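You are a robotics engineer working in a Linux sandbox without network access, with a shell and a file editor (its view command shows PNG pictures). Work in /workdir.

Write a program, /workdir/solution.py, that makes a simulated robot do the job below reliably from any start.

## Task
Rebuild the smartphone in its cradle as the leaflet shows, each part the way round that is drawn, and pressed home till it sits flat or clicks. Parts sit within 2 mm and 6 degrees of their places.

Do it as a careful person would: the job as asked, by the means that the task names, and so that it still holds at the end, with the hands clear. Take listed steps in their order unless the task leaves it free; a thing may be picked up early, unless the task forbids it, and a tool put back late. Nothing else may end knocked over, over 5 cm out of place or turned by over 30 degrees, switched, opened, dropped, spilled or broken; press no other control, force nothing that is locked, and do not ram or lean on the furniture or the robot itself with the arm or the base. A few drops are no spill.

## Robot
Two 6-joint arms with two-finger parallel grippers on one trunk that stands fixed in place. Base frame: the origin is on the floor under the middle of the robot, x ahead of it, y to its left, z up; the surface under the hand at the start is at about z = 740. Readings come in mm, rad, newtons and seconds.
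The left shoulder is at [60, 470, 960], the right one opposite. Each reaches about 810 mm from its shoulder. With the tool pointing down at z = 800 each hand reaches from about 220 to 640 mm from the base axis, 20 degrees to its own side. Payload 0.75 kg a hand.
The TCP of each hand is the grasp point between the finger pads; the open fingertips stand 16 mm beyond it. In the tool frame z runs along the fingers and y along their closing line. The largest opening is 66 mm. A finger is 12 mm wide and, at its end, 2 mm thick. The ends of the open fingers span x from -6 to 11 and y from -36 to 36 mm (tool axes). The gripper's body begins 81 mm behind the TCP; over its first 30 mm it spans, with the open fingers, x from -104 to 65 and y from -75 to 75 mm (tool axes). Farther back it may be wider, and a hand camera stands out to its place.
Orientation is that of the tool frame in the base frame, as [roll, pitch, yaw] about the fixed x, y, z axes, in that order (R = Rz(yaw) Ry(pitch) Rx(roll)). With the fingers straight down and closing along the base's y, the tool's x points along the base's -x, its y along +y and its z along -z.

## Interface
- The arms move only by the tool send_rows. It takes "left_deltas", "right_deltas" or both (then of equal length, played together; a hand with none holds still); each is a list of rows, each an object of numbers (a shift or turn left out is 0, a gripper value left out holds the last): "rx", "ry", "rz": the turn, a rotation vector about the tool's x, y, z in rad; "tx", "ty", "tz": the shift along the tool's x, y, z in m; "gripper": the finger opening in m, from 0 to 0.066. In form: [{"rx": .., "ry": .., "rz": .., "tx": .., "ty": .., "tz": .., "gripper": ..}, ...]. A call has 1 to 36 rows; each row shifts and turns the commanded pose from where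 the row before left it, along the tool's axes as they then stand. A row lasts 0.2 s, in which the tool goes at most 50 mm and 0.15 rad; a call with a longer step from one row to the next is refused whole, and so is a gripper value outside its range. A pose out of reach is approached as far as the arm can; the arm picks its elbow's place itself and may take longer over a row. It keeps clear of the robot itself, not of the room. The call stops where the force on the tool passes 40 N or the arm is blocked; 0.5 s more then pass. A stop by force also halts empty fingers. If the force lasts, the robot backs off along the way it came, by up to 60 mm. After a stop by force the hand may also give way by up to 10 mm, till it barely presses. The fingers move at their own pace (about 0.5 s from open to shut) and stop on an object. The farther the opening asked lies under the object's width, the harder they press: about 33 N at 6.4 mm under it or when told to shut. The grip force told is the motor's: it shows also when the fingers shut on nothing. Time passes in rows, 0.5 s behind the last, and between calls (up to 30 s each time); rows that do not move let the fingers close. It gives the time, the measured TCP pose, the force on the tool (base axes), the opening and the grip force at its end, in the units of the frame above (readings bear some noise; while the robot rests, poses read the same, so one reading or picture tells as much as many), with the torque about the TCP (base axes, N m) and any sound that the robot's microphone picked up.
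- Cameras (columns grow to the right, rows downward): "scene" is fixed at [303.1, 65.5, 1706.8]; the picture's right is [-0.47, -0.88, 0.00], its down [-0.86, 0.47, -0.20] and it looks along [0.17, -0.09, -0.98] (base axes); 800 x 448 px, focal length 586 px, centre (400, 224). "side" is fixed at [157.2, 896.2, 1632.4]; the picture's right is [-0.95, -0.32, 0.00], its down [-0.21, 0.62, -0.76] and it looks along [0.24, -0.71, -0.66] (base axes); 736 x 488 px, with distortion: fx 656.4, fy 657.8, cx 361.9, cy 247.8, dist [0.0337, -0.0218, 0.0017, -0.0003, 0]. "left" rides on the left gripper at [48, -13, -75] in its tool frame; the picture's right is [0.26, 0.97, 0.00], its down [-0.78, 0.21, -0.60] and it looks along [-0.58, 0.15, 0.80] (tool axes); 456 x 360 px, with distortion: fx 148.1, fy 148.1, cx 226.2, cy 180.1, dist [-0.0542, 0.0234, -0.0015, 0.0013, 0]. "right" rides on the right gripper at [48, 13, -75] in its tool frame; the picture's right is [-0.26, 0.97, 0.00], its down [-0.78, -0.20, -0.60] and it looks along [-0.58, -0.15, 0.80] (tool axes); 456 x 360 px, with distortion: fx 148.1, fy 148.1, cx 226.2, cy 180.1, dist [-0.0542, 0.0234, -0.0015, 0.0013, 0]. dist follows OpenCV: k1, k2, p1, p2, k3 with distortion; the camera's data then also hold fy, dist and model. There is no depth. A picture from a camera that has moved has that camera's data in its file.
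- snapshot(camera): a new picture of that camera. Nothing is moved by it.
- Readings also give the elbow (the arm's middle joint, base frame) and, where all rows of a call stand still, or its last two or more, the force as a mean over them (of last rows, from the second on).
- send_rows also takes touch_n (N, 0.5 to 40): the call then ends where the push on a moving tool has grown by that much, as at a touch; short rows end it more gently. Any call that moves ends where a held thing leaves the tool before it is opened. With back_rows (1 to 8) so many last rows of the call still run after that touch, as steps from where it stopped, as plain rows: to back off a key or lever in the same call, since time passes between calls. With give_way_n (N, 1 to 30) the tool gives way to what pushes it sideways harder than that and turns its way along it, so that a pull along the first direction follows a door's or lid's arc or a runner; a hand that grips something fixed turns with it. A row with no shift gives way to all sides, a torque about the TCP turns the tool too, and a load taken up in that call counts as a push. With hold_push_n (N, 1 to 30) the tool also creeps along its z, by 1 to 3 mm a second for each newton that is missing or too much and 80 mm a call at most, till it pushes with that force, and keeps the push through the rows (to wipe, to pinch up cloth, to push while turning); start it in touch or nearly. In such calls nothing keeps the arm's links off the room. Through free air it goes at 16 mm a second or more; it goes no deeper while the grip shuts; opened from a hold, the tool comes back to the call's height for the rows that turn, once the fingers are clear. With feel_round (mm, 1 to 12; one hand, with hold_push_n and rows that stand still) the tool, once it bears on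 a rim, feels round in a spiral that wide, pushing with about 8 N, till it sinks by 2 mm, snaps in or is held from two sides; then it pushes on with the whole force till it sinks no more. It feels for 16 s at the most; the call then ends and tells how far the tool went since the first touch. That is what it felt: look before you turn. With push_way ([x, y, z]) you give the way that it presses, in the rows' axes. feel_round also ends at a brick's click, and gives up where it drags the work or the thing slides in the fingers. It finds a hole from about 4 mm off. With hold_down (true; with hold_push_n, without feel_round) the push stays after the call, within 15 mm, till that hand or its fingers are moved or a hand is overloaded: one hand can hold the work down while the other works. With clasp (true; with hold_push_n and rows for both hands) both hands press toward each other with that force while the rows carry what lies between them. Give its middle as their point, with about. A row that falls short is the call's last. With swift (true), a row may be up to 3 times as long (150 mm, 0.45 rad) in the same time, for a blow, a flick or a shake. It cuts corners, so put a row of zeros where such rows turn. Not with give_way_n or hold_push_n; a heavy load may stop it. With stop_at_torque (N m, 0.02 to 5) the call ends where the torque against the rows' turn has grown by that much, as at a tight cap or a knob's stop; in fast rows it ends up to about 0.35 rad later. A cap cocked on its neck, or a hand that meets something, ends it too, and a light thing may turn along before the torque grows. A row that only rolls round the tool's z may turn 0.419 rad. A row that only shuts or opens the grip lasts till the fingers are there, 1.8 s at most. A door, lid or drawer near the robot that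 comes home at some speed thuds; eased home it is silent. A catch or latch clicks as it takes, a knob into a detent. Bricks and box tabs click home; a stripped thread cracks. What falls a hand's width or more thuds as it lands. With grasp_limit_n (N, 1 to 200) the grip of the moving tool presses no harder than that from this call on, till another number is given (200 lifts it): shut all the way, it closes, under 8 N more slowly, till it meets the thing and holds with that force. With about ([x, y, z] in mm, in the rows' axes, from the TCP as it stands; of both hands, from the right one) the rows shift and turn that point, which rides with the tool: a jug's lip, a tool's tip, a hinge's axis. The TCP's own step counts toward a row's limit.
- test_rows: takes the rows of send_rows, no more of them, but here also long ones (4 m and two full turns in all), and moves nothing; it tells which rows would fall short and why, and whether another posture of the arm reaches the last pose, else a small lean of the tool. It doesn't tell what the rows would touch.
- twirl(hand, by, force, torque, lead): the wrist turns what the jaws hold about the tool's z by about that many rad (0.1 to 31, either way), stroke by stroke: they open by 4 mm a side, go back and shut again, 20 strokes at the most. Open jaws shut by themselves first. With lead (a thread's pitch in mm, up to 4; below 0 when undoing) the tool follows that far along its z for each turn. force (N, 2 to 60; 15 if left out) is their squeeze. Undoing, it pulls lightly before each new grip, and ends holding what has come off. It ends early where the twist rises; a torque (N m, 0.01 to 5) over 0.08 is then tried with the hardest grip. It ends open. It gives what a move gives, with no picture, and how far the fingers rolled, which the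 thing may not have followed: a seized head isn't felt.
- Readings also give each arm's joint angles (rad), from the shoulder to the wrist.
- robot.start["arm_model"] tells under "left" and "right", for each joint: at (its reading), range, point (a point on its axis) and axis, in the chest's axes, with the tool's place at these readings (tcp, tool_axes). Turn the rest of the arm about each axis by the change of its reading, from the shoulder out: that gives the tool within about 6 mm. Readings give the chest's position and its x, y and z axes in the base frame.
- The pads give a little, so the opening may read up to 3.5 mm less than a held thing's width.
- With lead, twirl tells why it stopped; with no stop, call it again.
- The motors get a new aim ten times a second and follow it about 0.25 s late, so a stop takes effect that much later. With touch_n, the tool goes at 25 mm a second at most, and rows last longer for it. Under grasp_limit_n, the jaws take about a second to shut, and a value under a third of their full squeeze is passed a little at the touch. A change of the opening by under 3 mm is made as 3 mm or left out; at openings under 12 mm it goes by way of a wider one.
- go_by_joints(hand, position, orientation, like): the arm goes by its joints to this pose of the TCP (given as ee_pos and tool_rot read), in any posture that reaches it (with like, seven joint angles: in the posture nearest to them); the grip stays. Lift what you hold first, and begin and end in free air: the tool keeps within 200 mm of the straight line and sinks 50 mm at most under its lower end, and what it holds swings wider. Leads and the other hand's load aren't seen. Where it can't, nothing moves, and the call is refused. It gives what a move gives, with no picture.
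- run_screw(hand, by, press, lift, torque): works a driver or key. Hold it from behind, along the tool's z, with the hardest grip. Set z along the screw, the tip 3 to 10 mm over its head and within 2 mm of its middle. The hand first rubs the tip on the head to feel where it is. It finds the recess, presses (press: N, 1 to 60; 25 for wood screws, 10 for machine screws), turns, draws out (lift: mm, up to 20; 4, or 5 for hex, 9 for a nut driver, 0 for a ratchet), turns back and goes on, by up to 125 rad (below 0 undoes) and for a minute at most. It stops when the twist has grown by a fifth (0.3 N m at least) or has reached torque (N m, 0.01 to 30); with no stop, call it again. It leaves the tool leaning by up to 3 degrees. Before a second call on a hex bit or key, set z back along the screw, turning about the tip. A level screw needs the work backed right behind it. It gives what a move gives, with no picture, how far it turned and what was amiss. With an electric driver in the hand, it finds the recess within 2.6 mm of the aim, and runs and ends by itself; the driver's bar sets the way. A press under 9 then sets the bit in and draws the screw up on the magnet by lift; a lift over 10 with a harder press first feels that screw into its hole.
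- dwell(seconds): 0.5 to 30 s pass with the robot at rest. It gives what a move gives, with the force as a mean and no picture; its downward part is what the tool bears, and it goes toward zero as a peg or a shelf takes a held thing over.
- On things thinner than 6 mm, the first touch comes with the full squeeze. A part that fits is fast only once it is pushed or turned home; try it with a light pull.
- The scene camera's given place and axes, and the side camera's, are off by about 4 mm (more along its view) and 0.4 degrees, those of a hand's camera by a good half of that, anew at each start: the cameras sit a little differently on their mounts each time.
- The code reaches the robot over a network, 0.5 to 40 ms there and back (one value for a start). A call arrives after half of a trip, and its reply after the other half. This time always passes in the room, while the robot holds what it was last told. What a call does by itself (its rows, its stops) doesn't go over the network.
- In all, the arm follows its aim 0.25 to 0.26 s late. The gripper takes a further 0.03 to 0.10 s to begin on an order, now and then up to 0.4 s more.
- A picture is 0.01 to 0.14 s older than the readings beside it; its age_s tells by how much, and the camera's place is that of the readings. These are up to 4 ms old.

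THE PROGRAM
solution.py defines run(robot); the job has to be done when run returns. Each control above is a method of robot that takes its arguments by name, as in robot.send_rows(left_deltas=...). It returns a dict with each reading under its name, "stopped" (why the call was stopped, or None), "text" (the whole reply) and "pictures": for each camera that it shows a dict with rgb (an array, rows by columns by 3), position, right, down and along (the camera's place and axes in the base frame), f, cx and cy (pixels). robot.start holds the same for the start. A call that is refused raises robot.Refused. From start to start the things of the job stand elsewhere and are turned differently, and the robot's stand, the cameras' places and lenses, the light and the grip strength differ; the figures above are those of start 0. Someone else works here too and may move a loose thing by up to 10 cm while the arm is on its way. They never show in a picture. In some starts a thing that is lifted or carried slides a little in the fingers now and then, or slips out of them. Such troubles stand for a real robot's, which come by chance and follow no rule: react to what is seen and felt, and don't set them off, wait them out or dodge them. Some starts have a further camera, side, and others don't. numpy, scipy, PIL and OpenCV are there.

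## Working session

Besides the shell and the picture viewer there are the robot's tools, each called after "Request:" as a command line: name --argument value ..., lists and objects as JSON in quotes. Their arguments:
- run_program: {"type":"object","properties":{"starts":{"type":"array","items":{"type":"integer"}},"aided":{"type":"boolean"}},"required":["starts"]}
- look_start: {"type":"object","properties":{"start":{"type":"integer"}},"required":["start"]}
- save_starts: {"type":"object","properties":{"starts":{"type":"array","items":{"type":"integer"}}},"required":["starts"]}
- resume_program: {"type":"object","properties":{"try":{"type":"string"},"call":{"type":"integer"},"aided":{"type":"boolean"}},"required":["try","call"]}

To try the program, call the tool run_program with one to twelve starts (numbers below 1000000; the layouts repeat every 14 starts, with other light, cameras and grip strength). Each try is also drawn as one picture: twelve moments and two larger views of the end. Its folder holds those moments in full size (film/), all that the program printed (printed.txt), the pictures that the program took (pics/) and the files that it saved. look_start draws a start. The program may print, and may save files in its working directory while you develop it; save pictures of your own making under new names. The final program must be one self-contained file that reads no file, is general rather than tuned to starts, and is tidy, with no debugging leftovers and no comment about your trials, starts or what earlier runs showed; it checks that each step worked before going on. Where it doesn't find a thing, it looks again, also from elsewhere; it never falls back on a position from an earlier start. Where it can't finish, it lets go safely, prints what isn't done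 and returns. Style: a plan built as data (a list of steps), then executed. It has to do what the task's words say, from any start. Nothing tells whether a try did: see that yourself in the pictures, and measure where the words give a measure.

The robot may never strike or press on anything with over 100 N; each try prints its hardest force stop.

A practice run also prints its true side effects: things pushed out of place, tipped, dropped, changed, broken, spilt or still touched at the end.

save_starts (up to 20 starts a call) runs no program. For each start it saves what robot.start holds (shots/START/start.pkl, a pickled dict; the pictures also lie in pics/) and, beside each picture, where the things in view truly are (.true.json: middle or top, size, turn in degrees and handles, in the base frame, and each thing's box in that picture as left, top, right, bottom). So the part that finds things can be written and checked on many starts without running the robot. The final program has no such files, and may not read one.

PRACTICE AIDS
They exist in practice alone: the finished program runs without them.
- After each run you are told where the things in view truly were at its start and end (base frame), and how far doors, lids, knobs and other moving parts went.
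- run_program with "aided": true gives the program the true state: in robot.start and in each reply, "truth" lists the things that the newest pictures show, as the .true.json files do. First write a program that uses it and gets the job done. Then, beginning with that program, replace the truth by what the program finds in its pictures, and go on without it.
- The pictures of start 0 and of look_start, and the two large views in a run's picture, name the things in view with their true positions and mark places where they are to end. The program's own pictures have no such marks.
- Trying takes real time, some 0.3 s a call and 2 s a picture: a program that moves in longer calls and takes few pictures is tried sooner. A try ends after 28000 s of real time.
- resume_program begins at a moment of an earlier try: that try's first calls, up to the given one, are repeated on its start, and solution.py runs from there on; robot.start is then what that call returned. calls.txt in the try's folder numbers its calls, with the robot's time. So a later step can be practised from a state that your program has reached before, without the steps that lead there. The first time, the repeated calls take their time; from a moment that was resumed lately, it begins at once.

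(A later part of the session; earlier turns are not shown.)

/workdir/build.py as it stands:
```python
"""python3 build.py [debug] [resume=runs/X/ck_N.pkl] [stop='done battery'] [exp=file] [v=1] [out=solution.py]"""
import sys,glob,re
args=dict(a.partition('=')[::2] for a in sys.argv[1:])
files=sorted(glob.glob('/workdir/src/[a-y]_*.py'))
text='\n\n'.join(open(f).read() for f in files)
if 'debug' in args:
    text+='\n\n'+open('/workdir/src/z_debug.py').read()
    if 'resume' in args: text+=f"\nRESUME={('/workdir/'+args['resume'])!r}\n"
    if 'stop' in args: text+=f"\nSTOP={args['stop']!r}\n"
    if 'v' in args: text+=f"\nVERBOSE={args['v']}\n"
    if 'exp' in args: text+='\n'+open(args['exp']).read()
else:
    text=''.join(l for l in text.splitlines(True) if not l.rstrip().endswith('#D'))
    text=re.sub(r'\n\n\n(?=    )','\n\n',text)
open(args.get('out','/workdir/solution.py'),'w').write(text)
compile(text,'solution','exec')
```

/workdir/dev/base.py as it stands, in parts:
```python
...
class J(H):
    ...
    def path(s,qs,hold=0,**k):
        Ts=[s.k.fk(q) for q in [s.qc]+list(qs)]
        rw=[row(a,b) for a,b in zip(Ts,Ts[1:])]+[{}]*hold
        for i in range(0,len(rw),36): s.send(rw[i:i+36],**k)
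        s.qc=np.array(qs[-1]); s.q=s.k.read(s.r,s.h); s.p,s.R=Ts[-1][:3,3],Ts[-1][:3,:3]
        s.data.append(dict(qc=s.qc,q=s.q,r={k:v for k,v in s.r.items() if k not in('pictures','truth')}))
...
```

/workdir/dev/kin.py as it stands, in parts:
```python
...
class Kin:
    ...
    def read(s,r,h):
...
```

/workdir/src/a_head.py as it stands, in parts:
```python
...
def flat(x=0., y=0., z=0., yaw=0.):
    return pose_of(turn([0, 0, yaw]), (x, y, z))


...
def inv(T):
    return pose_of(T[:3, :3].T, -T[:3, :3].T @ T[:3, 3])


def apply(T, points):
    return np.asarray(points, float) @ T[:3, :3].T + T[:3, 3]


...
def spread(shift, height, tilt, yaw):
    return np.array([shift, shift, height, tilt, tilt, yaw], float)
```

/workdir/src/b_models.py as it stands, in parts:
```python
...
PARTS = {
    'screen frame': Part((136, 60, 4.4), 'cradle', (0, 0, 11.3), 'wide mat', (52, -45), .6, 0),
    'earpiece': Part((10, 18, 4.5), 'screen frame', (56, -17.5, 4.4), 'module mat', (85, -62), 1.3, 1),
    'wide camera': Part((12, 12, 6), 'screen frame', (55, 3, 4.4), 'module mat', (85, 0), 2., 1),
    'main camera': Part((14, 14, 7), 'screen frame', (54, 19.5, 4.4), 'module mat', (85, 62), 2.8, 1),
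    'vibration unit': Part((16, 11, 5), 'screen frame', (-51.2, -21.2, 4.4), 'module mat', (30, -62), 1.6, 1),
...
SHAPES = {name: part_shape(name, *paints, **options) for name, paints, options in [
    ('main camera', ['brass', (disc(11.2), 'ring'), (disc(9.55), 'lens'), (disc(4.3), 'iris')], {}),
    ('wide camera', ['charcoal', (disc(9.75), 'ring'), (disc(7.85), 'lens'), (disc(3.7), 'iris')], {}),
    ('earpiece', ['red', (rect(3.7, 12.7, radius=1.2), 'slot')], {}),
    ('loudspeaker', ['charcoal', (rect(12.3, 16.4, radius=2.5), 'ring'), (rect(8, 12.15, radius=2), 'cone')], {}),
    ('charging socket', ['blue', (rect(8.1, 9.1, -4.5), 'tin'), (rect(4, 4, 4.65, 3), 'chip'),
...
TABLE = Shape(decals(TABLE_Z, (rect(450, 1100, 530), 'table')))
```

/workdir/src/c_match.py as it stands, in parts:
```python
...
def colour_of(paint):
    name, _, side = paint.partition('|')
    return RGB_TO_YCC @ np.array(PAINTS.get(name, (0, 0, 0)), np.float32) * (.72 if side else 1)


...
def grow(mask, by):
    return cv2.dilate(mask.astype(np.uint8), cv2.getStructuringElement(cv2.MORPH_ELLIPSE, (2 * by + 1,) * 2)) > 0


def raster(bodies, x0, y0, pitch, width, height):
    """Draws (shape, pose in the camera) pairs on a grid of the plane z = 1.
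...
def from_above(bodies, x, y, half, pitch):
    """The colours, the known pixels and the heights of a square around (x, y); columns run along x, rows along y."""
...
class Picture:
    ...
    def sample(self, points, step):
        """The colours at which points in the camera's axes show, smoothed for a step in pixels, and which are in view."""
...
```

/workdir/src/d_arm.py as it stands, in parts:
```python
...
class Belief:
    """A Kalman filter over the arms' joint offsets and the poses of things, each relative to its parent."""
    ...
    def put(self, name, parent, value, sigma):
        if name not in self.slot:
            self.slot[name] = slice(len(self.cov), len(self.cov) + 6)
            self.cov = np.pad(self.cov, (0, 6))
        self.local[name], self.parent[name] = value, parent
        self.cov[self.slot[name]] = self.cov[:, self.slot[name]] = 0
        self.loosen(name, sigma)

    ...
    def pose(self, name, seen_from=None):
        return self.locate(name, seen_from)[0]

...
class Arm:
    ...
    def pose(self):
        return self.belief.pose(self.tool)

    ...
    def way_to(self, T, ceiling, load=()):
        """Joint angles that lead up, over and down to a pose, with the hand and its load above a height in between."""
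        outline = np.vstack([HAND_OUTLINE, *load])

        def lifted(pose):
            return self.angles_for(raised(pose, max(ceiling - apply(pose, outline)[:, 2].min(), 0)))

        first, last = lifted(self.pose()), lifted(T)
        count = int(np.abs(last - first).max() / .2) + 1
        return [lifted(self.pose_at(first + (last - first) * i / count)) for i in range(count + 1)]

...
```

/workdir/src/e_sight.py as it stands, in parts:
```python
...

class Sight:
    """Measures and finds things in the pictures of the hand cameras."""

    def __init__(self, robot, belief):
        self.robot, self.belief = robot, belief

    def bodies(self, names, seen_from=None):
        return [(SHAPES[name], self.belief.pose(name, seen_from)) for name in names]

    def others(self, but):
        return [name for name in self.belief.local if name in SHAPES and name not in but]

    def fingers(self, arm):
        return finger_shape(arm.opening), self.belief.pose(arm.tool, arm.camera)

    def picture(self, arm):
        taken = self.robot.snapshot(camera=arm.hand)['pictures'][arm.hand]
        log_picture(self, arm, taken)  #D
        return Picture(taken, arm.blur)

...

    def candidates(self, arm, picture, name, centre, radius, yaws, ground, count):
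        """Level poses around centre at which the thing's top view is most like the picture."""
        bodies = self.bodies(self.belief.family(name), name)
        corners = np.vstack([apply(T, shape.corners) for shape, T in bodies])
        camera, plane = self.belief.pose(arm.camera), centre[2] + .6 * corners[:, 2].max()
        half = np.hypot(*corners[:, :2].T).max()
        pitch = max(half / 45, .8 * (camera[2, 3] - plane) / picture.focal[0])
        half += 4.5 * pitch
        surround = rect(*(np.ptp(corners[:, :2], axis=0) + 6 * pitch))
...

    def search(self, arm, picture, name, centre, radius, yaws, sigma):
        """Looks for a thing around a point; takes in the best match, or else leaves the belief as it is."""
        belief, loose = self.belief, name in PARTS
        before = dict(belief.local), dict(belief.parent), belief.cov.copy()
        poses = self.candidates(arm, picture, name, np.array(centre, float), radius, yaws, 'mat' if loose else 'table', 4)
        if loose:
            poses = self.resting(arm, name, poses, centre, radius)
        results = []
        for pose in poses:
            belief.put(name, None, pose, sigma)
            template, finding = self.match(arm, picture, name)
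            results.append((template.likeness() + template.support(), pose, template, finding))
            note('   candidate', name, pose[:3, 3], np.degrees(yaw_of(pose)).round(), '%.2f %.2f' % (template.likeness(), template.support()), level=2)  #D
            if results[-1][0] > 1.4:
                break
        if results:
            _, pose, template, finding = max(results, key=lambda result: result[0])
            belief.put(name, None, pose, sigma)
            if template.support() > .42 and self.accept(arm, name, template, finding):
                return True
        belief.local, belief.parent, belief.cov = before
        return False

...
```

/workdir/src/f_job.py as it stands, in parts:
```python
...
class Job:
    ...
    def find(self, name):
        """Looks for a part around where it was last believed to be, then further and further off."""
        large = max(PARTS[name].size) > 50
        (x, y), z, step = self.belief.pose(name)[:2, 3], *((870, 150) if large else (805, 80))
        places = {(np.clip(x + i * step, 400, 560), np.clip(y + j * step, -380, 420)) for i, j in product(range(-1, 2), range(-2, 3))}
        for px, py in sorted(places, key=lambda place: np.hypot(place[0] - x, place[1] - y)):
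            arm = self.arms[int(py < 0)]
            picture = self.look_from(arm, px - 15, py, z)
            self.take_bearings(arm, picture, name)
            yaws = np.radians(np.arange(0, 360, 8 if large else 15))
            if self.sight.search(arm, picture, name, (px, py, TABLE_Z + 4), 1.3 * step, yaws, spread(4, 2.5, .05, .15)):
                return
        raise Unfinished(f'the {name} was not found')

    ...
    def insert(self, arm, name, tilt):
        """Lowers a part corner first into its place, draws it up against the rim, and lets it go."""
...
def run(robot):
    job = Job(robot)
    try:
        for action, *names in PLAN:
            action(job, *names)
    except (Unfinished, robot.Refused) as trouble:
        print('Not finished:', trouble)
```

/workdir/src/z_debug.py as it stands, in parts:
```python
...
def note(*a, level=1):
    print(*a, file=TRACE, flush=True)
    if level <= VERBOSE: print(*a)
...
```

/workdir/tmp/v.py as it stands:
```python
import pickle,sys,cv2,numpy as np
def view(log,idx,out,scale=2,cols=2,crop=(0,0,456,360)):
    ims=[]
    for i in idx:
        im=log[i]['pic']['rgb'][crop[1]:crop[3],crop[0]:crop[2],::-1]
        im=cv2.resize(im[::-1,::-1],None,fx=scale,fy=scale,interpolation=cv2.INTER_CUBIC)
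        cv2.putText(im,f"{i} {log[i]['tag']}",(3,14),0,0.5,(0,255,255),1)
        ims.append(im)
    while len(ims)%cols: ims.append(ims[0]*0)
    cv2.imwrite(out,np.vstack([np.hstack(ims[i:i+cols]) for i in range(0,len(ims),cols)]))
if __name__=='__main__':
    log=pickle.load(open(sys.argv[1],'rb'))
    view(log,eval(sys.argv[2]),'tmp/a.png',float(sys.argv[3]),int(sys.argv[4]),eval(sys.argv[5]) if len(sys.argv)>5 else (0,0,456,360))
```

View /workdir/tmp/a.png

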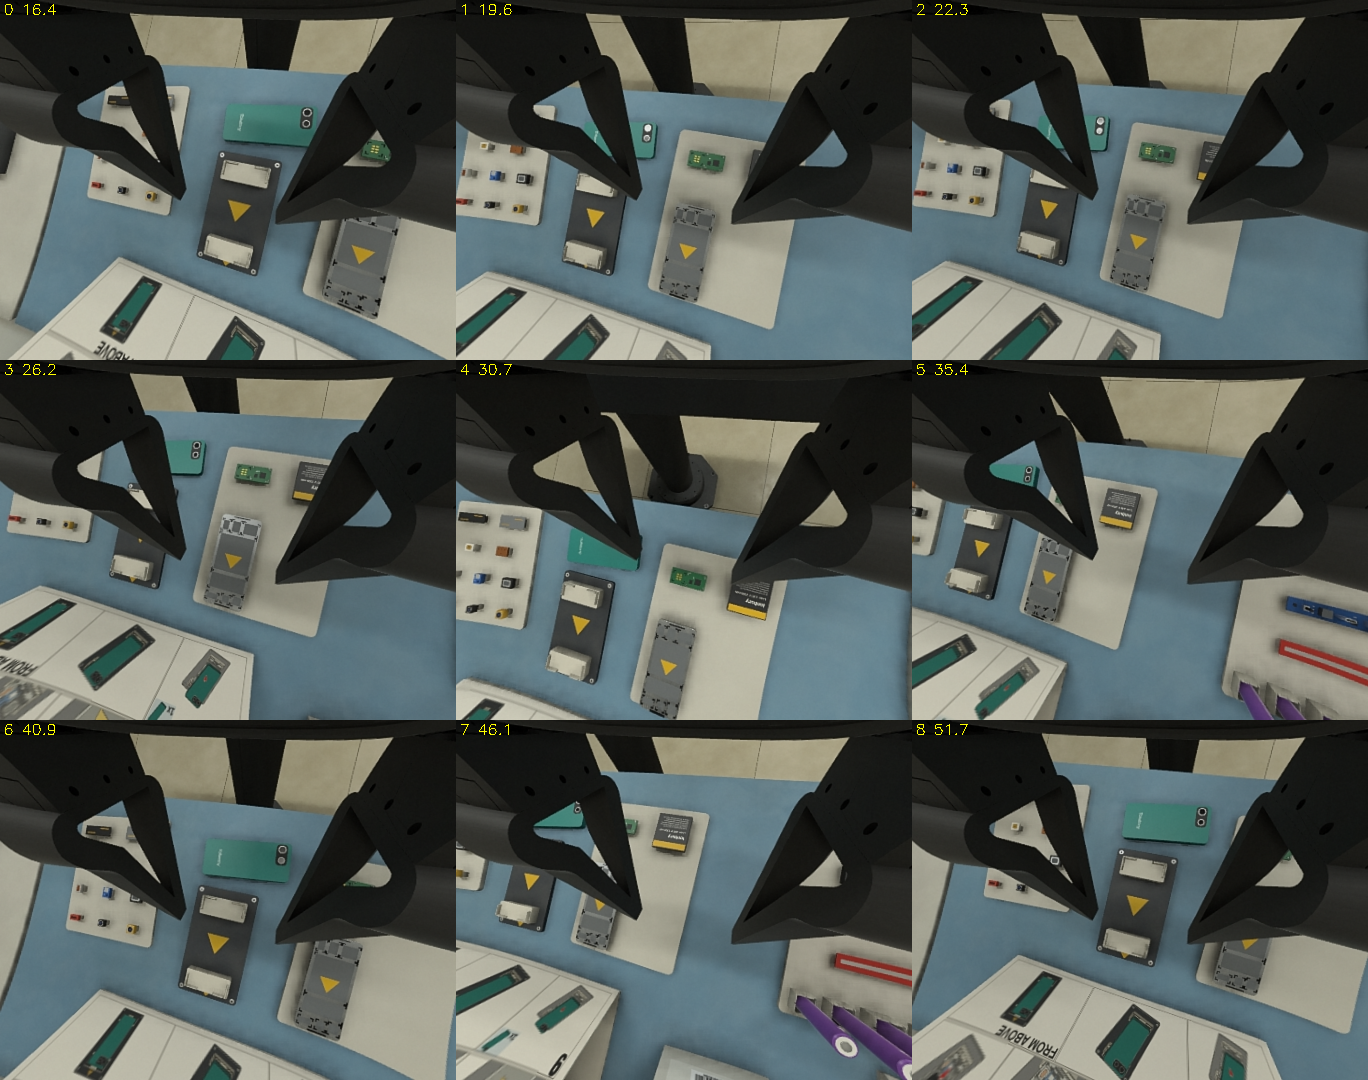

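```bash
cd /workdir/src; python3 - <<'E'
s=open('e_sight.py').read()
a=s.index('    def candidates('); b=s.index('    def search(')
s=s[:a]+'''    def candidates(self, arm, picture, name, centre, radius, yaws, count):
        """Level poses around centre at which the picture is more like the thing's top view than like the known things."""
        family = self.belief.family(name)
        bodies, camera = self.bodies(family, name), self.belief.pose(arm.camera)
        corners = np.vstack([apply(T, shape.corners) for shape, T in bodies])
        half, plane = np.hypot(*corners[:, :2].T).max() + 1, centre[2] + .6 * corners[:, 2].max()
        pitch = max(half / 45, .8 * (camera[2, 3] - plane) / picture.focal[0])
        behind, drawn, _ = from_above([(TABLE, np.eye(4))] + self.bodies(self.others(family)), *centre[:2], radius + half, pitch)
        steps = (np.arange(len(behind)) - len(behind) // 2) * pitch
        x, y = np.meshgrid(steps + centre[0], steps + centre[1])
        points = apply(inv(camera), np.c_[x.ravel(), y.ravel(), np.full(x.size, plane)])
        colours, inside = picture.sample(points, 1)
        hidden = grow(raster([self.fingers(arm)], -2, -2, .02, 200, 200)[0] > 0, 2)
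        cells = np.clip(np.round((points[:, :2] / np.maximum(points[:, 2:], 1) + 2) / .02), 0, 199).astype(int)
        inside = (inside & ~hidden[cells[:, 1], cells[:, 0]]).reshape(x.shape) & (drawn > .99) & (x < WORK_DEPTH)
        if inside.sum() < 100:
            return []
        image, behind = tones(colours.reshape(behind.shape)), tones(behind)
        expected = tones(np.array([colour_of(paint) for paint in ('table', 'mat')]))
        plain = inside & (np.linalg.norm(behind[..., None, :] - expected, axis=3).min(2) < .02)
        for limit in (9, .5, .25, .15):
            like = plain & (np.linalg.norm(image - behind, axis=2) < limit)
            image -= np.median((image - behind)[like], axis=0) if like.any() else 0
        strange = np.minimum(np.square(image - behind).sum(2), .15)
        layers = np.float32(np.dstack([strange - np.square(image).sum(2), 2 * image, -np.ones(x.shape)]) * inside[..., None])
        found = []
        for yaw in yaws:
            colours, known, _ = from_above([(shape, flat(yaw=yaw) @ T) for shape, T in bodies], 0, 0, half, pitch)
            pattern = tones(colours / np.maximum(known, .1)[..., None])
            pattern = np.float32(np.dstack([np.ones(known.shape), pattern, np.square(pattern).sum(2)]) * (known > .99)[..., None])
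            score = sum(cv2.matchTemplate(layers[..., k], pattern[..., k], cv2.TM_CCORR) for k in range(5)) / pattern[..., 0].sum()
            for _ in range(count):
                _, best, _, at = cv2.minMaxLoc(score)
                found.append((best, *(centre[:2] + (np.array(at) - len(score) // 2) * pitch), yaw))
                cv2.circle(score, at, 6, -9, -1)
        kept = []
        for score, x, y, yaw in sorted(found, reverse=True):
            if all(np.hypot(x - a, y - b) > 5 * pitch or np.cos(yaw - c) < .9 for a, b, c in kept):
                kept.append((x, y, yaw))
                if len(kept) <= count: note('     rough %.3f' % score, np.round([x, y, np.degrees(yaw)]), level=3)  #D
        return [flat(x, y, centre[2], yaw) for x, y, yaw in kept[:count]]

'''+s[b:]
s=s.replace("radius, yaws, 'mat' if loose else 'table', 4)","radius, yaws, 4)")
s=s.replace('''class Sight:''','''WORK_DEPTH = 690.


def tones(colours):
    """Colours in terms in which a change of the light is a mere shift."""
    bright = np.maximum(colours[..., :1], 0)
    return np.concatenate([.5 * np.log((bright + 30) / 200), 2 * colours[..., 1:] / (bright + 50)], -1)


class Sight:''')
open('e_sight.py','w').write(s)
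E
cd ..; cat > dev/offline.py <<'E'
import sys,os,subprocess
subprocess.run('python3 /workdir/build.py debug out=/workdir/tmp/sol.py v=0',shell=True,check=True)
sys.path.insert(0,'/workdir/tmp')
import sol; from sol import *
class FakeArm:
    def __init__(s,l): s.hand=l['cam']; s.tool=s.hand+' tool'; s.camera=s.hand+' camera'; s.opening=l['opening']; s.blur=l['blur']
def scene(l,drop=(),cam=spread(.5,.5,.003,.003)):
    b=Belief(); arm=FakeArm(l)
    b.put(arm.camera,None,l['world'],cam); b.put(arm.tool,arm.camera,l['poses'][arm.tool],spread(.01,.01,1e-4,1e-4))
    for n,T in l['poses'].items():
        if n in SHAPES and n not in drop:
            p=l['parents'][n]; p=p if p in SHAPES or p==arm.tool else None
            b.put(n,p,inv(l['poses'][p])@T if p else l['world']@T,spread(.3,.2,.003,.003))
    return Sight(None,b),arm,Picture(l['pic'],arm.blur)
E
cat > tmp/t1.py <<'E'
sys_path=__import__('sys').path.insert(0,'/workdir/dev')
from offline import *
sol.VERBOSE=3
log=pickle.load(open('runs/017_start14/log.pkl','rb'))
for i,name,c,r,yaws in[(0,'cradle',(540,20,746),140,np.arange(-32,33,4)),(1,'wide mat',(500,220,746),140,np.arange(-32,33,4)),(2,'back cover',(480,200,744),200,np.arange(0,360,8)),(6,'back cover',(500,80,744),200,np.arange(0,360,8)),(7,'back cover',(500,380,744),200,np.arange(0,360,8))]:
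    s,arm,pic=scene(log[i],cam=spread(3,3,.05,.05) if i==0 else spread(.5,.5,.003,.003)); t=time.time()
    print(i,name,s.search(arm,pic,name,c,r,np.radians(yaws),spread(4,2.5,.05,.15) if name in PARTS else spread(10,.2,.001,.1)),time.time()-t)
E
python3 tmp/t1.py
```

```text
     rough 0.086 [542.  62.   0.]
     rough 0.033 [540.  51.  -8.]
     rough 0.033 [544.  78. -12.]
     rough 0.030 [542.  65. -28.]
   candidate cradle [542.23  62.29 746.  ] 0.0 0.90 0.70
   see l cradle          like 0.90 sup 0.70 shift [ 1.94 -0.13 -3.55] [58. 29. -3.] chi 2.1 blur 0.70
0 cradle True 0.2138056755065918
     rough 0.061 [507. 269.   0.]
     rough 0.033 [489. 273.  -4.]
     rough 0.030 [504. 287.   4.]
     rough 0.028 [528. 266.   0.]
   candidate wide mat [507.07 269.47 746.  ] 0.0 0.87 0.77
   see l wide mat        like 0.87 sup 0.77 shift [ 1.46 -1.52 -0.11] [-2. -4.  2.] chi 1.3 blur 0.55
1 wide mat True 0.3812229633331299
     rough 0.001 [464.  17. 120.]
     rough 0.001 [456.  12. 136.]
     rough 0.001 [449. 399. 144.]
     rough 0.001 [442. 389. 160.]
   candidate back cover [463.77  19.32 746.04] 120.0 0.04 -0.00
   candidate back cover [455.45  11.37 743.02] 136.0 -0.16 0.03
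   candidate back cover [449.21 397.69 745.97] 144.0 0.54 0.08
   candidate back cover [442.74 387.98 745.97] 160.0 0.61 0.05
2 back cover False 0.608112096786499
     rough 0.031 [410.  70.  96.]
     rough 0.011 [410. 104.  88.]
     rough 0.010 [409.  80.  96.]
     rough 0.010 [410. 116.  88.]
   candidate back cover [409.12  69.77 740.01] 96.0 0.73 0.63
   candidate back cover [409.12 104.63 740.01] 88.0 0.34 0.38
   candidate back cover [407.46  79.73 740.01] 96.0 0.73 0.63
   candidate back cover [409.12 116.25 740.01] 88.0 0.35 0.39
   see l back cover      like 0.73 sup 0.63 shift [ 0.03 -0.03  0.95] [28. 13.  9.] chi 0.7 blur 0.55
6 back cover True 0.6591520309448242
     rough 0.000 [415. 191. 344.]
     rough 0.000 [414. 187. 160.]
     rough 0.000 [418. 199. 176.]
     rough 0.000 [409. 181. 152.]
   candidate back cover [416.18 192.49 745.92] -16.0 0.60 0.12
   candidate back cover [417.26 193.86 750.91] 160.0 0.59 0.14
   candidate back cover [419.42 200.57 745.91] 176.0 0.13 0.05
   candidate back cover [409.71 182.79 745.92] 152.0 0.56 0.16
7 back cover False 0.6062033176422119
```

```bash
cd /workdir/src; python3 - <<'E'
s=open('f_job.py').read()
s=s.replace("key=lambda place: np.hypot(place[0] - x, place[1] - y)):","key=lambda place: np.hypot((4 if large else 1) * (place[0] - x), place[1] - y)):")
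s=s.replace("*((870, 150) if large else (805, 80))","*((870, 130) if large else (805, 80))").replace("1.3 * step, yaws","1.5 * step, yaws")
open('f_job.py','w').write(s)
s=open('e_sight.py').read()
s=s.replace("            if all(np.hypot(x - a, y - b) > 5 * pitch","            if score > .002 and all(np.hypot(x - a, y - b) > 5 * pitch")
open('e_sight.py','w').write(s)
s=open('d_arm.py').read()
s=s.replace(".max() / .2) + 1",".max() / .27) + 1")
open('d_arm.py','w').write(s)
E
cd ..; python3 build.py debug "stop=done earpiece" && python3 -c "import solution"
```

```text
(no output)
```

Request:
run_program --starts '[14]' --aided true

```text
start 14: the program ran to its end; ended at 30 s after 14 calls; force stops 0; side effects: none; picture: runs/018_start14/film.png
truly, at the start (base frame, mm): screen frame middle [553.0, 212.0, 756.0], turned -92.0 degrees; earpiece middle [559.0, -226.0, 755.0], turned -86.0 degrees; loudspeaker middle [496.0, -106.0, 756.0], turned -86.0 degrees; vibration unit middle [504.0, -230.0, 756.0], turned -86.0 degrees; main board middle [416.0, 217.0, 755.0], turned -92.0 degrees; flat battery pack middle [420.0, 307.0, 756.0], turned -92.0 degrees; main camera middle [551.0, -102.0, 756.0], turned -86.0 degrees; wide camera middle [555.0, -164.0, 756.0], turned -86.0 degrees; charging socket block middle [500.0, -168.0, 756.0], turned -86.0 degrees; chip shield middle [443.0, -137.0, 754.0], turned -86.0 degrees; card reader middle [447.0, -207.0, 754.0], turned -86.0 degrees; board cover middle [385.0, -131.0, 754.0], turned -86.0 degrees; speaker cover middle [391.0, -220.0, 754.0], turned -86.0 degrees; back cover middle [399.0, 62.0, 744.0], turned 5.0 degrees; module mat middle [470.0, -170.0, 746.0], turned -86.0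 degrees; wide plug middle [355.0, -458.0, 744.0], turned -90.0 degrees
truly, at the end (base frame, mm): screen frame middle [553.0, 212.0, 756.0], turned -92.0 degrees; earpiece middle [559.0, -226.0, 755.0], turned -86.0 degrees; loudspeaker middle [496.0, -106.0, 756.0], turned -86.0 degrees; vibration unit middle [504.0, -230.0, 756.0], turned -86.0 degrees; main board middle [416.0, 217.0, 755.0], turned -92.0 degrees; flat battery pack middle [420.0, 307.0, 756.0], turned -92.0 degrees; main camera middle [551.0, -102.0, 756.0], turned -86.0 degrees; wide camera middle [555.0, -164.0, 756.0], turned -86.0 degrees; charging socket block middle [500.0, -168.0, 756.0], turned -86.0 degrees; chip shield middle [443.0, -137.0, 754.0], turned -86.0 degrees; card reader middle [447.0, -207.0, 754.0], turned -86.0 degrees; board cover middle [385.0, -131.0, 754.0], turned -86.0 degrees; speaker cover middle [391.0, -220.0, 754.0], turned -86.0 degrees; back cover middle [399.0, 62.0, 744.0], turned 5.0 degrees; module mat middle [470.0, -170.0, 746.0], turned -86.0 degrees; wide parts mat middle [503.0, 259.0, 746.0], turned -92.0 degrees
cradle [548.28  52.24 746.04   0.02   0.02   1.07]
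module mat [ 477.59 -169.79  746.02   -0.      0.01    4.87]
wide mat [508.59 265.93 745.96  -0.01  -0.01  -1.3 ]
back cover [408.19  67.31 740.6    0.53   0.64  96.86]
CK 14 survey t=30 truth [503.0, 259.0, 746.0] yaw -92.0 tilt 0 [740.0, 753.0]
LEG screen frame left cost 0.0 heading 0 lean 28 tilt [0. 0.] None
Traceback (most recent call last):
  File "solution.py", line 1331, in run
    try: experiment(job)
         ~~~~~~~~~~^^^^^
  File "solution.py", line 1322, in experiment
    action(job, *names)
    ~~~~~~^^^^^^^^^^^^^
  File "solution.py", line 1235, in fit_row
    self.fit(name)
    ~~~~~~~~^^^^^^
  File "solution.py", line 1213, in fit
    if not self.pick(leg.arm, name, leg.grip):
           ~~~~~~~~~^^^^^^^^^^^^^^^^^^^^^^^^^
  File "solution.py", line 1097, in pick
    opening = min(openings, key=lambda o: intrusion(planned @ grip.pose, o + 2, height_under).round())
  File "solution.py", line 1097, in <lambda>
    opening = min(openings, key=lambda o: intrusion(planned @ grip.pose, o + 2, height_under).round())
                                          ^^^^^^^^^^^^^^^^^^^^^^^^^^^^^^^^^^^^^^^^^^^^^^^^^^^^^^^^^
AttributeError: 'int' object has no attribute 'round'

END calls 14 pictures 6 cpu 4
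```

```bash
cd /workdir; sed -i 's/intrusion(planned @ grip.pose, o + 2, height_under).round())/round(intrusion(planned @ grip.pose, o + 2, height_under)))/' src/f_job.py; tail -2 runs/018_start14/calls.txt; python3 build.py debug "stop=done earpiece" resume=runs/018_start14/ck_14.pkl; wc -l src/*.py
```

```text
13 29.8 s send_rows
14 29.8 s snapshot
   70 src/a_head.py
  168 src/b_models.py
  243 src/c_match.py
  248 src/d_arm.py
  146 src/e_sight.py
  379 src/f_job.py
   71 src/z_debug.py
 1325 total
```

Request:
resume_program --try "runs/018_start14" --call 14 --aided true

```text
start 14: the program ran to its end; ended at 160 s after 83 calls; force stops 2, the hardest at 40 N; side effects: none; picture: runs/019_start14/film.png
truly, at the start (base frame, mm): screen frame middle [553.0, 212.0, 756.0], turned -92.0 degrees; earpiece middle [559.0, -226.0, 755.0], turned -86.0 degrees; loudspeaker middle [496.0, -106.0, 756.0], turned -86.0 degrees; vibration unit middle [504.0, -230.0, 756.0], turned -86.0 degrees; main board middle [416.0, 217.0, 755.0], turned -92.0 degrees; flat battery pack middle [420.0, 307.0, 756.0], turned -92.0 degrees; main camera middle [551.0, -102.0, 756.0], turned -86.0 degrees; wide camera middle [555.0, -164.0, 756.0], turned -86.0 degrees; charging socket block middle [500.0, -168.0, 756.0], turned -86.0 degrees; chip shield middle [443.0, -137.0, 754.0], turned -86.0 degrees; card reader middle [447.0, -207.0, 754.0], turned -86.0 degrees; board cover middle [385.0, -131.0, 754.0], turned -86.0 degrees; speaker cover middle [391.0, -220.0, 754.0], turned -86.0 degrees; back cover middle [399.0, 62.0, 744.0], turned 5.0 degrees; module mat middle [470.0, -170.0, 746.0], turned -86.0 degrees; wide plug middle [355.0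, -458.0, 744.0], turned -90.0 degrees
truly, at the end (base frame, mm): screen frame middle [540.0, 46.0, 762.0], turned -90.0 degrees; earpiece middle [598.0, 24.0, 761.0], turned -19.0 degrees; loudspeaker middle [496.0, -106.0, 756.0], turned -86.0 degrees; vibration unit middle [504.0, -230.0, 756.0], turned -86.0 degrees; main board middle [416.0, 217.0, 755.0], turned -92.0 degrees; flat battery pack middle [420.0, 307.0, 756.0], turned -92.0 degrees; main camera middle [551.0, -102.0, 756.0], turned -86.0 degrees; wide camera middle [555.0, -164.0, 756.0], turned -86.0 degrees; charging socket block middle [500.0, -168.0, 756.0], turned -86.0 degrees; chip shield middle [443.0, -137.0, 754.0], turned -86.0 degrees; card reader middle [447.0, -207.0, 754.0], turned -86.0 degrees; board cover middle [385.0, -131.0, 754.0], turned -86.0 degrees; speaker cover middle [391.0, -220.0, 754.0], turned -86.0 degrees; back cover middle [399.0, 62.0, 744.0], turned 5.0 degrees; leaflet middle [777.0, 58.0, 873.0], turned -91.0 degrees; wide plug middle [355.0, -458.0, 744.0], turned -90.0 degrees
en frame t=58 truth [540.0, 45.0, 761.0] yaw -90.0 tilt 0 [758.0, 765.0]
PRESSED screen frame True
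CK 35 done screen frame t=58 truth [540.0, 45.0, 761.0] yaw -90.0 tilt 0 [758.0, 765.0]
LEG earpiece right cost 0.0 heading 0 lean 28 tilt None [400.   -40.   740.01   0.  ]
   shut [-0.28 -0.9   0.57] width 16.8 of 18
LEG earpiece left cost 7.5 heading 0 lean 36 tilt [0. 8.] None
   shut [-1.21 -0.36 -0.4 ] width 16.8 of 18
CK 66 held earpiece t=105 truth [393.0, -33.0, 764.0] yaw -89.0 tilt 0 [762.0, 767.0]
   OFFSET earpiece [   1.37   -1.99    9.79 -137.43 -117.99  -10.07]
   down [   2.27   -0.17    1.94 -137.01 -115.34    1.06] corner [ 2.36 -0.3   0.14]
   drag [  -0.85    0.77    1.88 -144.81 -116.37   -0.72] corner [-0.73  0.64  0.01] F [ 16.9 -15.6  -4.8]
   ease [  -0.76    0.33    1.92 -147.13 -116.52   -2.56] corner [-0.62  0.2   0.02] F [ 3.3 -2.6 -1.6]
   OFFSET earpiece [-0.15 -0.03 -0.2  36.8  -4.98 14.28]
CK 78 placed earpiece t=120 truth [595.0, 28.0, 764.0] yaw -90.0 tilt 0 [762.0, 767.0]
   push 8 [ 0.39 -0.71  0.15] F [-1.7  2.3 13. ] aim1 1.115 False
   push 14 [ 0.62 -1.35  0.18] F [10.9 -8.3 17.7] aim1 1.135 False
   push 20 [ 0.63 -1.82  0.09] F [ 13.6 -10.7  23.2] aim1 1.156 False
   push 27 [ 0.86 -2.54 -0.06] F [11.6 -7.2 30.8] aim1 1.181 False
NEWS 151.9 ['the left tool went since the first touch: [6.0, 2.7, -3.6]']
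   rubbed [-7.65 -1.4   2.3 ] False
   push 8 [ 1.95 -4.71  3.28] F [-4.8  6.7 27.1] aim1 1.115 False
   push 14 [ 1.32 -7.09  3.15] F [ 4.3 -0.5 17.3] aim1 1.136 False
NEWS 156.7 ['stops so far: 1, the hardest at 40 N', 'stopped in row 3 (left hand): the force on the tool passed its limit at 40 N (the readings are from after the stop); the commanded pose is now the measured one']
   push 20 [ 0.69 -7.35  2.94] F [ 3.1 -2.3  0.4] aim1 1.077 False
NEWS 158.2 ['stops so far: 2, the hardest at 40 N', 'stopped in row 5 (left hand): the force on the tool passed its limit at 40 N (the readings are from after the stop); the commanded pose is now the measured one']
   push 27 [ 2.39 -7.7   3.47] F [-0.5 -0.4  7.4] aim1 1.082 False
NEWS 159.0 ['stops so far: 2, the hardest at 40 N']
NEWS 160.5 ['stops so far: 2, the hardest at 40 N']
   see l earpiece        like 0.52 sup 0.19 shift [ 0.09  0.03 -0.02] [-6. -1. -4.] chi 0.6 blur 0.55
   OFFSET earpiece [-0.17 -0.03 -0.21 37.12 -4.66 14.31]
PRESSED earpiece False
CK 97 done earpiece t=160 truth [598.0, 24.0, 761.0] yaw -19.0 tilt 5 [758.0, 764.0]
END calls 97 pictures 15 cpu 5
```

```bash
cd /workdir; cut -c1-175 runs/019_start14/trace.txt | grep -v "^   push" | head -120
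```

```text
LEG screen frame left cost 0.0 heading 0 lean 28 tilt [0. 0.] None
   run t=35.3 miss [1.79 0.68 1.63] [-1.41 -7.09  5.08] F [-4.3  3.6  3. ] sag [ -2. -10.   3.  19.  -2. -14.] q [-0.56  0.69  1.53  0.46  0.58  2.31]
  picture 0 t=35.3
   see l wide mat        like 0.82 sup 0.65 shift [-0.38 -1.32 -0.58] [ 1.  2. -2.] chi 1.5 blur 0.60
   see l screen frame    like 0.84 sup 0.52 shift [-0.04 -0.03  0.31] [ 2. -3.  1.] chi 1.6 blur 0.56
   OFFSET screen frame [ 12.93 166.86  -4.29   1.85  -2.8  -41.07]
   run t=37.3 miss [ 0.23  0.63 -0.06] [ 3.36  2.74 -1.54] F [-6.7  3.8  2.4] sag [-1. -9.  1. 16.  2. -7.] q [-0.56  0.73  1.53  0.51  0.55  2.24]
  picture 1 t=37.3
   see l wide mat        like 0.83 sup 0.65 shift [ 0.02 -0.21  0.27] [1. 1. 0.] chi 1.4 blur 0.55
   see l screen frame    like 0.86 sup 0.57 shift [-0.01 -0.08  0.27] [-0.  0.  0.] chi 1.6 blur 0.55
   OFFSET screen frame [ 13.01 166.85  -4.16   1.51  -2.52 -40.78]
   run t=39.9 miss [-0.15  0.39 -0.44] [-3.46 -1.39  2.39] F [-5.9  4.6  1.5] sag [  0. -10.   4.  18.  -3. -12.] q [-0.56  0.73  1.52  0.51  0.56  2.26]
   run t=41.5 miss [0.76 1.19 0.06] [ 1.53 -0.28  4.87] F [-7.1  4.3  2.2] sag [  1.  -9.   2.  20.  -0. -16.] q [-0.56  0.75  1.53  0.52  0.54  2.24]
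   run t=43.0 miss [-0.55 -0.63 -0.52] [-0.75  1.53 -4.34] F [-6.   4.6  2.8] sag [  1.  -9.   3.  17.  -2. -12.] q [-0.56  0.75  1.52  0.52  0.54  2.23]
   shut [-0.65 -0.35 -0.58] width 58.6 of 60
CK 25 held screen frame t=46 truth [554.0, 212.0, 784.0] yaw -92.0 tilt 1 [780.0, 788.0]
   run t=48.7 miss [-2.37 -3.32  2.28] [ -9.18   3.16 -12.93] F [-10.2   9.9   1.5] sag [ -2. -20.  15.   7. -12.  -1.] q [-0.82  1.07  0.79  0.44  1.04  2.15]
  picture 2 t=48.7
   see l cradle          like 0.92 sup 0.78 shift [-0.4   0.01  0.62] [1. 6. 0.] chi 1.6 blur 0.55
   see l screen frame    like 0.87 sup 0.69 shift [ 0.1   0.38 -0.19] [10. -6. -2.] chi 0.7 blur 0.55
   OFFSET screen frame [  2.76   3.66  12.98  18.84 -14.39  10.95]
   run t=50.6 miss [ 0.89  0.55 -1.21] [ 0.89 -0.05  4.13] F [-9.6 11.   1.9] sag [ -1. -15.  10.   8. -10.  -3.] q [-0.82  1.07  0.81  0.41  1.01  2.17]
   run t=52.1 miss [-0.64 -0.57 -0.51] [ 0.15  0.78 -3.26] F [-7.1  8.3  2.3] sag [ -1. -15.  11.   7. -11.  -2.] q [-0.82  1.07  0.8   0.41  1.02  2.16]
  picture 3 t=52.1
   see l cradle          like 0.92 sup 0.80 shift [-0.36 -0.21  0.1 ] [2. 1. 0.] chi 2.2 blur 0.55
   see l screen frame    like 0.87 sup 0.68 shift [-0.    0.03 -0.01] [ 0. -1.  0.] chi 0.5 blur 0.55
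   OFFSET screen frame [ 0.96  0.8   8.42 -2.2  -2.34  3.15]
   run t=53.8 miss [-0.   -0.19 -0.29] [ 1.03 -0.56  1.35] F [-9.1 10.8  1.1] sag [ -2. -14.   8.   8.  -9.  -4.] q [-0.82  1.08  0.8   0.41  1.01  2.17]
   run t=55.4 miss [-0.59  0.83 -4.26] [5.91 3.83 0.72] F [-7.8  8.3  5.6] sag [ -2. -14.   8.   8.  -9.  -4.] q [-0.82  1.09  0.8   0.42  1.    2.15]
   down [ 0.59 -0.85  2.25 -5.95 -3.77 -0.72] corner [ 0.61 -0.8   1.81]
  picture 4 t=58.0
   see l cradle          like 0.83 sup 0.64 shift [-0.54  0.38 -0.19] [-1. -5.  2.] chi 3.4 blur 0.55
   see l screen frame    like 0.85 sup 0.64 shift [-0.16  0.02  0.25] [-1. -6.  3.] chi 0.4 blur 0.55
   OFFSET screen frame [-0.16  0.02  0.24 -0.89 -5.68  2.58]
CK 35 placed screen frame t=58 truth [540.0, 45.0, 761.0] yaw -90.0 tilt 0 [758.0, 765.0]
PRESSED screen frame True
CK 35 done screen frame t=58 truth [540.0, 45.0, 761.0] yaw -90.0 tilt 0 [758.0, 765.0]
LEG earpiece right cost 0.0 heading 0 lean 28 tilt None [400.   -40.   740.01   0.  ]
   run t=65.2 miss [ 1.45 -1.98  1.97] [ 3.76 -5.06 -1.2 ] F [-6.7 -4.7  2.6] sag [ -1. -10.   0.  -2.  -5.  -1.] q [ 0.53  0.68  1.56 -0.38  0.52 -2.4 ]
  picture 5 t=65.2
   see r module mat      like 0.85 sup 0.75 shift [-3.19 -4.   -1.22] [-6.  0. -2.] chi 2.4 blur 0.55
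   see r earpiece        like 0.92 sup 0.86 shift [ 0.04 -0.03  0.03] [-0. -0. -2.] chi 0.2 blur 0.55
   OFFSET earpiece [ -43.48 -262.97   -9.26    0.97    5.69   47.25]
   run t=67.0 miss [-0.98 -0.06 -0.76] [-3.8   1.6   1.83] F [-6.1 -4.3  2.4] sag [ -0. -10.   1.  -5.  -4.   0.] q [ 0.52  0.7   1.58 -0.44  0.47 -2.34]
  picture 6 t=67.0
   see r module mat      like 0.85 sup 0.73 shift [-0.14  0.02 -0.32] [-1.  1.  0.] chi 1.4 blur 0.55
   see r earpiece        like 0.83 sup 0.82 shift [ 0.04 -0.03 -0.02] [-0.  0.  1.] chi 0.4 blur 0.55
   OFFSET earpiece [ -43.99 -264.07   -9.27    0.93    5.75   48.72]
   run t=69.6 miss [-0.4   0.96 -0.65] [0.27 1.17 0.55] F [-6.1 -4.7  2.3] sag [ 1. -8.  0. -4. -4.  1.] q [ 0.52  0.7   1.59 -0.45  0.46 -2.34]
   run t=71.1 miss [ 0.41  0.62 -0.54] [-0.6   1.04 -1.92] F [-6.7 -3.9  2.9] sag [ 2. -6. -3. -3. -1.  2.] q [ 0.52  0.7   1.59 -0.44  0.46 -2.34]
   run t=72.6 miss [-1.37  0.29 -0.23] [1.73 1.07 1.08] F [-6.  -3.1  1.9] sag [ 3. -8.  2. -3. -4.  2.] q [ 0.52  0.72  1.58 -0.47  0.46 -2.32]
   run t=74.1 miss [-0.02 -0.79  0.51] [-4.74  0.29  2.6 ] F [-4.7 -4.3  3.7] sag [ 2. -9.  2. -4. -2.  0.] q [ 0.52  0.72  1.58 -0.46  0.45 -2.32]
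   shut [-0.28 -0.9   0.57] width 16.8 of 18
   run t=79.9 miss [-2.99  1.85 -0.41] [8.81 7.46 3.37] F [-2.8 -6.5  3.1] sag [  5. -12.   7.   7. -11.  -3.] q [ 1.05  0.79  1.44 -0.6   0.77 -1.7 ]
  picture 7 t=79.9
   see r module mat      like 0.63 sup 0.56 shift [-0.14  1.71  0.45] [-4.  5.  3.] chi 2.6 blur 0.57
   see r earpiece        like 0.84 sup 0.73 shift [0.06 0.11 0.05] [ 0.  1. -1.] chi 0.2 blur 0.57
   OFFSET earpiece [-201.11  -75.88   -9.     -4.11   -5.62  -23.31]
   run t=81.6 miss [0.83 0.44 1.43] [-1.61 -2.51 -7.74] F [-3.8 -7.   3.3] sag [  6. -11.  -1.   7.  -1.   1.] q [ 1.06  0.81  1.45 -0.59  0.74 -1.71]
   run t=83.2 miss [-0.49 -1.06 -2.82] [1.32 4.85 3.02] F [-4.  -8.2  3.5] sag [  6. -11.  -1.   7.  -1.   1.] q [ 1.06  0.81  1.43 -0.6   0.75 -1.69]
  picture 8 t=86.4
   see r module mat      like 0.63 sup 0.55 shift [-0.03  0.    0.25] [-2.  2. -0.] chi 0.8 blur 0.58
   see r earpiece        like 0.89 sup 0.86 shift [-0.05  1.3   0.11] [ 0.  0. -7.] chi 0.4 blur 0.58
   OFFSET earpiece [-204.63  -71.21  -21.25    0.52    5.09  -21.16]
LEG earpiece left cost 7.5 heading 0 lean 36 tilt [0. 8.] None
   run t=93.2 miss [-1.4   0.95 -2.88] [ 2.3  10.15  3.65] F [-3.6  9.2  2.5] sag [ -1. -10.   7.  -3.  -7.   0.] q [-1.17  0.99  1.02  0.71  1.02  1.66]
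  picture 9 t=93.2
   see l module mat      like 0.88 sup 0.72 shift [5.8  9.46 0.83] [ 0.  1. 19.] chi 3.3 blur 0.55
   see l earpiece        like 0.91 sup 0.91 shift [-0.47 -0.5   0.06] [ 0. -0.  5.] chi 2.3 blur 0.56
   OFFSET earpiece [-201.92  -64.28  -21.15    0.57    5.07   -1.15]
   run t=95.1 miss [-0.33  0.03 -0.2 ] [-3.27  0.3  -0.27] F [-4.4  8.4  3.5] sag [ -1. -12.  12.  -2. -11.  -3.] q [-1.16  1.02  1.04  0.72  1.    1.62]
  picture 10 t=95.1
   see l module mat      like 0.83 sup 0.67 shift [-0.25 -0.08  0.09] [-0. -2.  1.] chi 1.3 blur 0.55
   see l earpiece        like 0.79 sup 0.85 shift [-0.2  -0.21  0.07] [ 0. -0.  2.] chi 1.5 blur 0.55
   OFFSET earpiece [-202.18  -64.38  -21.1     0.57    5.02    0.71]
   run t=97.8 miss [-0.05  0.5   1.57] [ 1.67 -2.7  -1.27] F [-5.1  9.2  2.6] sag [ -2. -16.  16.   1. -10.  -4.] q [-1.16  1.02  1.04  0.72  0.99  1.61]
   run t=99.3 miss [ 0.38 -0.16 -0.52] [ 0.79 -3.57  2.12] F [-3.5 10.1  2.8] sag [ -2. -14.  13.   3.  -9.  -6.] q [-1.16  1.01  1.05  0.73  0.99  1.61]
   run t=100.8 miss [-0.69  0.3  -0.91] [ 0.9  -0.13  0.01] F [-4.3  9.9  3.2] sag [ -3. -14.  16.   5. -10.  -9.] q [-1.16  1.03  1.03  0.73  0.99  1.6 ]
   run t=102.3 miss [-0.88 -0.44 -0.49] [-0.7   0.76 -1.17] F [-3.8  9.4  2.6] sag [ -4. -13.  16.   5. -11.  -9.] q [-1.16  1.03  1.04  0.74  0.99  1.6 ]
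   shut [-1.21 -0.36 -0.4 ] width 16.8 of 18
CK 66 held earpiece t=105 truth [393.0, -33.0, 764.0] yaw -89.0 tilt 0 [762.0, 767.0]
   run t=108.1 miss [3.41 0.77 3.83] [  4.39 -12.36  -8.13] F [-9.4 10.2  2.3] sag [ -0. -16.  14.  14. -16.  -1.] q [-0.81  1.13  0.76  0.67  0.78  1.92]
  picture 11 t=108.1
   see l cradle          like 0.82 sup 0.61 shift [0.14 0.45 0.68] [-0. -1.  2.] chi 1.4 blur 0.55
   see l screen frame    like 0.81 sup 0.53 shift [0.   0.03 0.22] [1. 3. 0.] chi 1.3 blur 0.55
   see l earpiece        like 0.81 sup 0.79 shift [0.38 0.35 0.06] [ -1.  -3. -11.] chi 0.7 blur 0.55
   OFFSET earpiece [  -2.05   -2.19   13.43 -145.19 -103.34   -4.08]
   run t=109.9 miss [-0.06  0.83 -0.11] [-4.    4.95 10.53] F [-8.6  8.2  2.5] sag [  0. -15.  10.   9. -10.  -6.] q [-0.81  1.15  0.74  0.68  0.78  1.92]
  picture 12 t=109.9
   see l cradle          like 0.79 sup 0.57 shift [-0.05  0.27  0.21] [ 1.  2. -2.] chi 2.1 blur 0.55
   see l screen frame    like 0.80 sup 0.54 shift [-0.01  0.06  0.12] [ 2.  2. -0.] chi 1.1 blur 0.55
   see l earpiece        like 0.76 sup 0.75 shift [ 0.04  0.12 -0.07] [ 2. -1. -0.] chi 0.9 blur 0.55
   OFFSET earpiece [   1.37   -1.99    9.79 -137.43 -117.99  -10.07]
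   run t=111.7 miss [ 0.66 -0.07 -0.03] [ 1.78 -1.08 -1.38] F [-7.5  7.6  2.4] sag [  0. -12.   6.   9.  -8.  -2.] q [-0.81  1.16  0.73  0.67  0.79  1.92]
   run t=113.2 miss [-0.47  0.17  0.17] [-2.12 -0.29 -1.73] F [-9.4 10.3  3. ] sag [  1. -16.  13.  10. -12.  -4.] q [-0.81  1.17  0.72  0.67  0.8   1.93]
   run t=114.7 miss [-1.03 -1.   -2.17] [-2.55  5.23 -1.57] F [-9.5 11.7  5. ] sag [  1. -16.  13.  10. -12.  -4.] q [-0.81  1.17  0.72  0.68  0.79  1.92]
   down [   2.27   -0.17    1.94 -137.01 -115.34    1.06] corner [ 2.36 -0.3   0.14]
   drag [  -0.85    0.77    1.88 -144.81 -116.37   -0.72] corner [-0.73  0.64  0.01] F [ 16.9 -15.6  -4.8]
   ease [  -0.76    0.33    1.92 -147.13 -116.52   -2.56] corner [-0.62  0.2   0.02] F [ 3.3 -2.6 -1.6]
  picture 13 t=119.8
   see l cradle          like 0.80 sup 0.61 shift [-0.44  0.33 -0.19] [-2. -4. -1.] chi 3.0 blur 0.55
   see l screen frame    like 0.81 sup 0.57 shift [-0.14  0.09  0.08] [ 3.  1. -0.] chi 1.8 blur 0.56
   see l earpiece        like 0.83 sup 0.78 shift [-0.15 -0.04 -0.22] [37. -5. 14.] chi 0.9 blur 0.55
   OFFSET earpiece [-0.15 -0.03 -0.2  36.8  -4.98 14.28]
CK 78 placed earpiece t=120 truth [595.0, 28.0, 764.0] yaw -90.0 tilt 0 [762.0, 767.0]
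   run t=122.7 miss [-1.4  -1.36  0.99] [ 3.67  1.88 -0.33] F [-8.4  9.7  1.7] sag [ -3. -16.   8.   8.  -3.  -2.] q [-0.76  1.07  0.9   0.55  0.6   2.36]
   run t=124.2 miss [ 1.16  0.33 -0.41] [-3.08  1.21  1.59] F [-7.8  8.4  2.5] sag [ -1. -14.   4.   3.  -3.   1.] q [-0.77  1.08  0.89  0.56  0.6   2.36]
   run t=125.8 miss [ 0.    1.58 -1.15] [-3.17  1.51  1.42] F [-2.9  3.   2.5] sag [  0. -16.  11.   4.  -9.  -2.] q [-0.77  1.09  0.88  0.55  0.61  2.37]
   run t=127.3 miss [-0.13  0.01 -0.31] [ 0.06 -3.03 -4.67] F [-9.3  9.9  3.2] sag [  0. -17.  15.   7. -13.  -2.] q [-0.76  1.08  0.88  0.55  0.61  2.36]
   run t=128.8 miss [ 0.23 -0.16 -1.13] [3.36 2.98 7.15] F [-8.2  8.5  3.3] sag [  0. -17.  15.   7. -13.  -2.] q [-0.76  1.08  0.9   0.56  0.59  2.36]
NEWS 151.9 ['the left tool went since the first touch: [6.0, 2.7, -3.6]']
   rubbed [-7.65 -1.4   2.3 ] False
   run t=153.4 miss [ 0.55 -2.17  1.85] [-4.91  5.62  1.97] F [-4.2  3.9  9.9] sag [  0. -17.  15.   7. -13.  -2.] q [-0.76  1.08  0.91  0.58  0.59  2.34]
NEWS 156.7 ['stops so far: 1, the hardest at 40 N', 'stopped in row 3 (left hand): the force on the tool passed its limit at 40 N (the readings are from after the stop); the c
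NEWS 158.2 ['stops so far: 2, the hardest at 40 N', 'stopped in row 5 (left hand): the force on the tool passed its limit at 40 N (the readings are from after the stop); the c
NEWS 159.0 ['stops so far: 2, the hardest at 40 N']
NEWS 160.5 ['stops so far: 2, the hardest at 40 N']
  picture 14 t=160.5
   see l cradle          like 0.82 sup 0.60 shift [0.24 0.23 0.25] [-1.  0.  1.] chi 0.9 blur 0.57
   see l screen frame    like 0.83 sup 0.57 shift [0.09 0.04 0.23] [-0. -1. -0.] chi 1.5 blur 0.55
```

View /workdir/runs/019_start14/fits0.png

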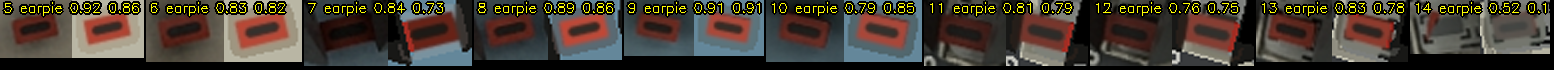

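```bash
cd /workdir; python3 tmp/v.py runs/019_start14/log.pkl "[12,13,14]" 3.5 3 "(170,90,320,220)"; ls runs/019_start14/film
```

```text
00_0s.png
01_13s.png
02_25s.png
03_41s.png
04_54s.png
05_67s.png
06_80s.png
07_93s.png
08_105s.png
09_126s.png
10_152s.png
11_160s.png
```

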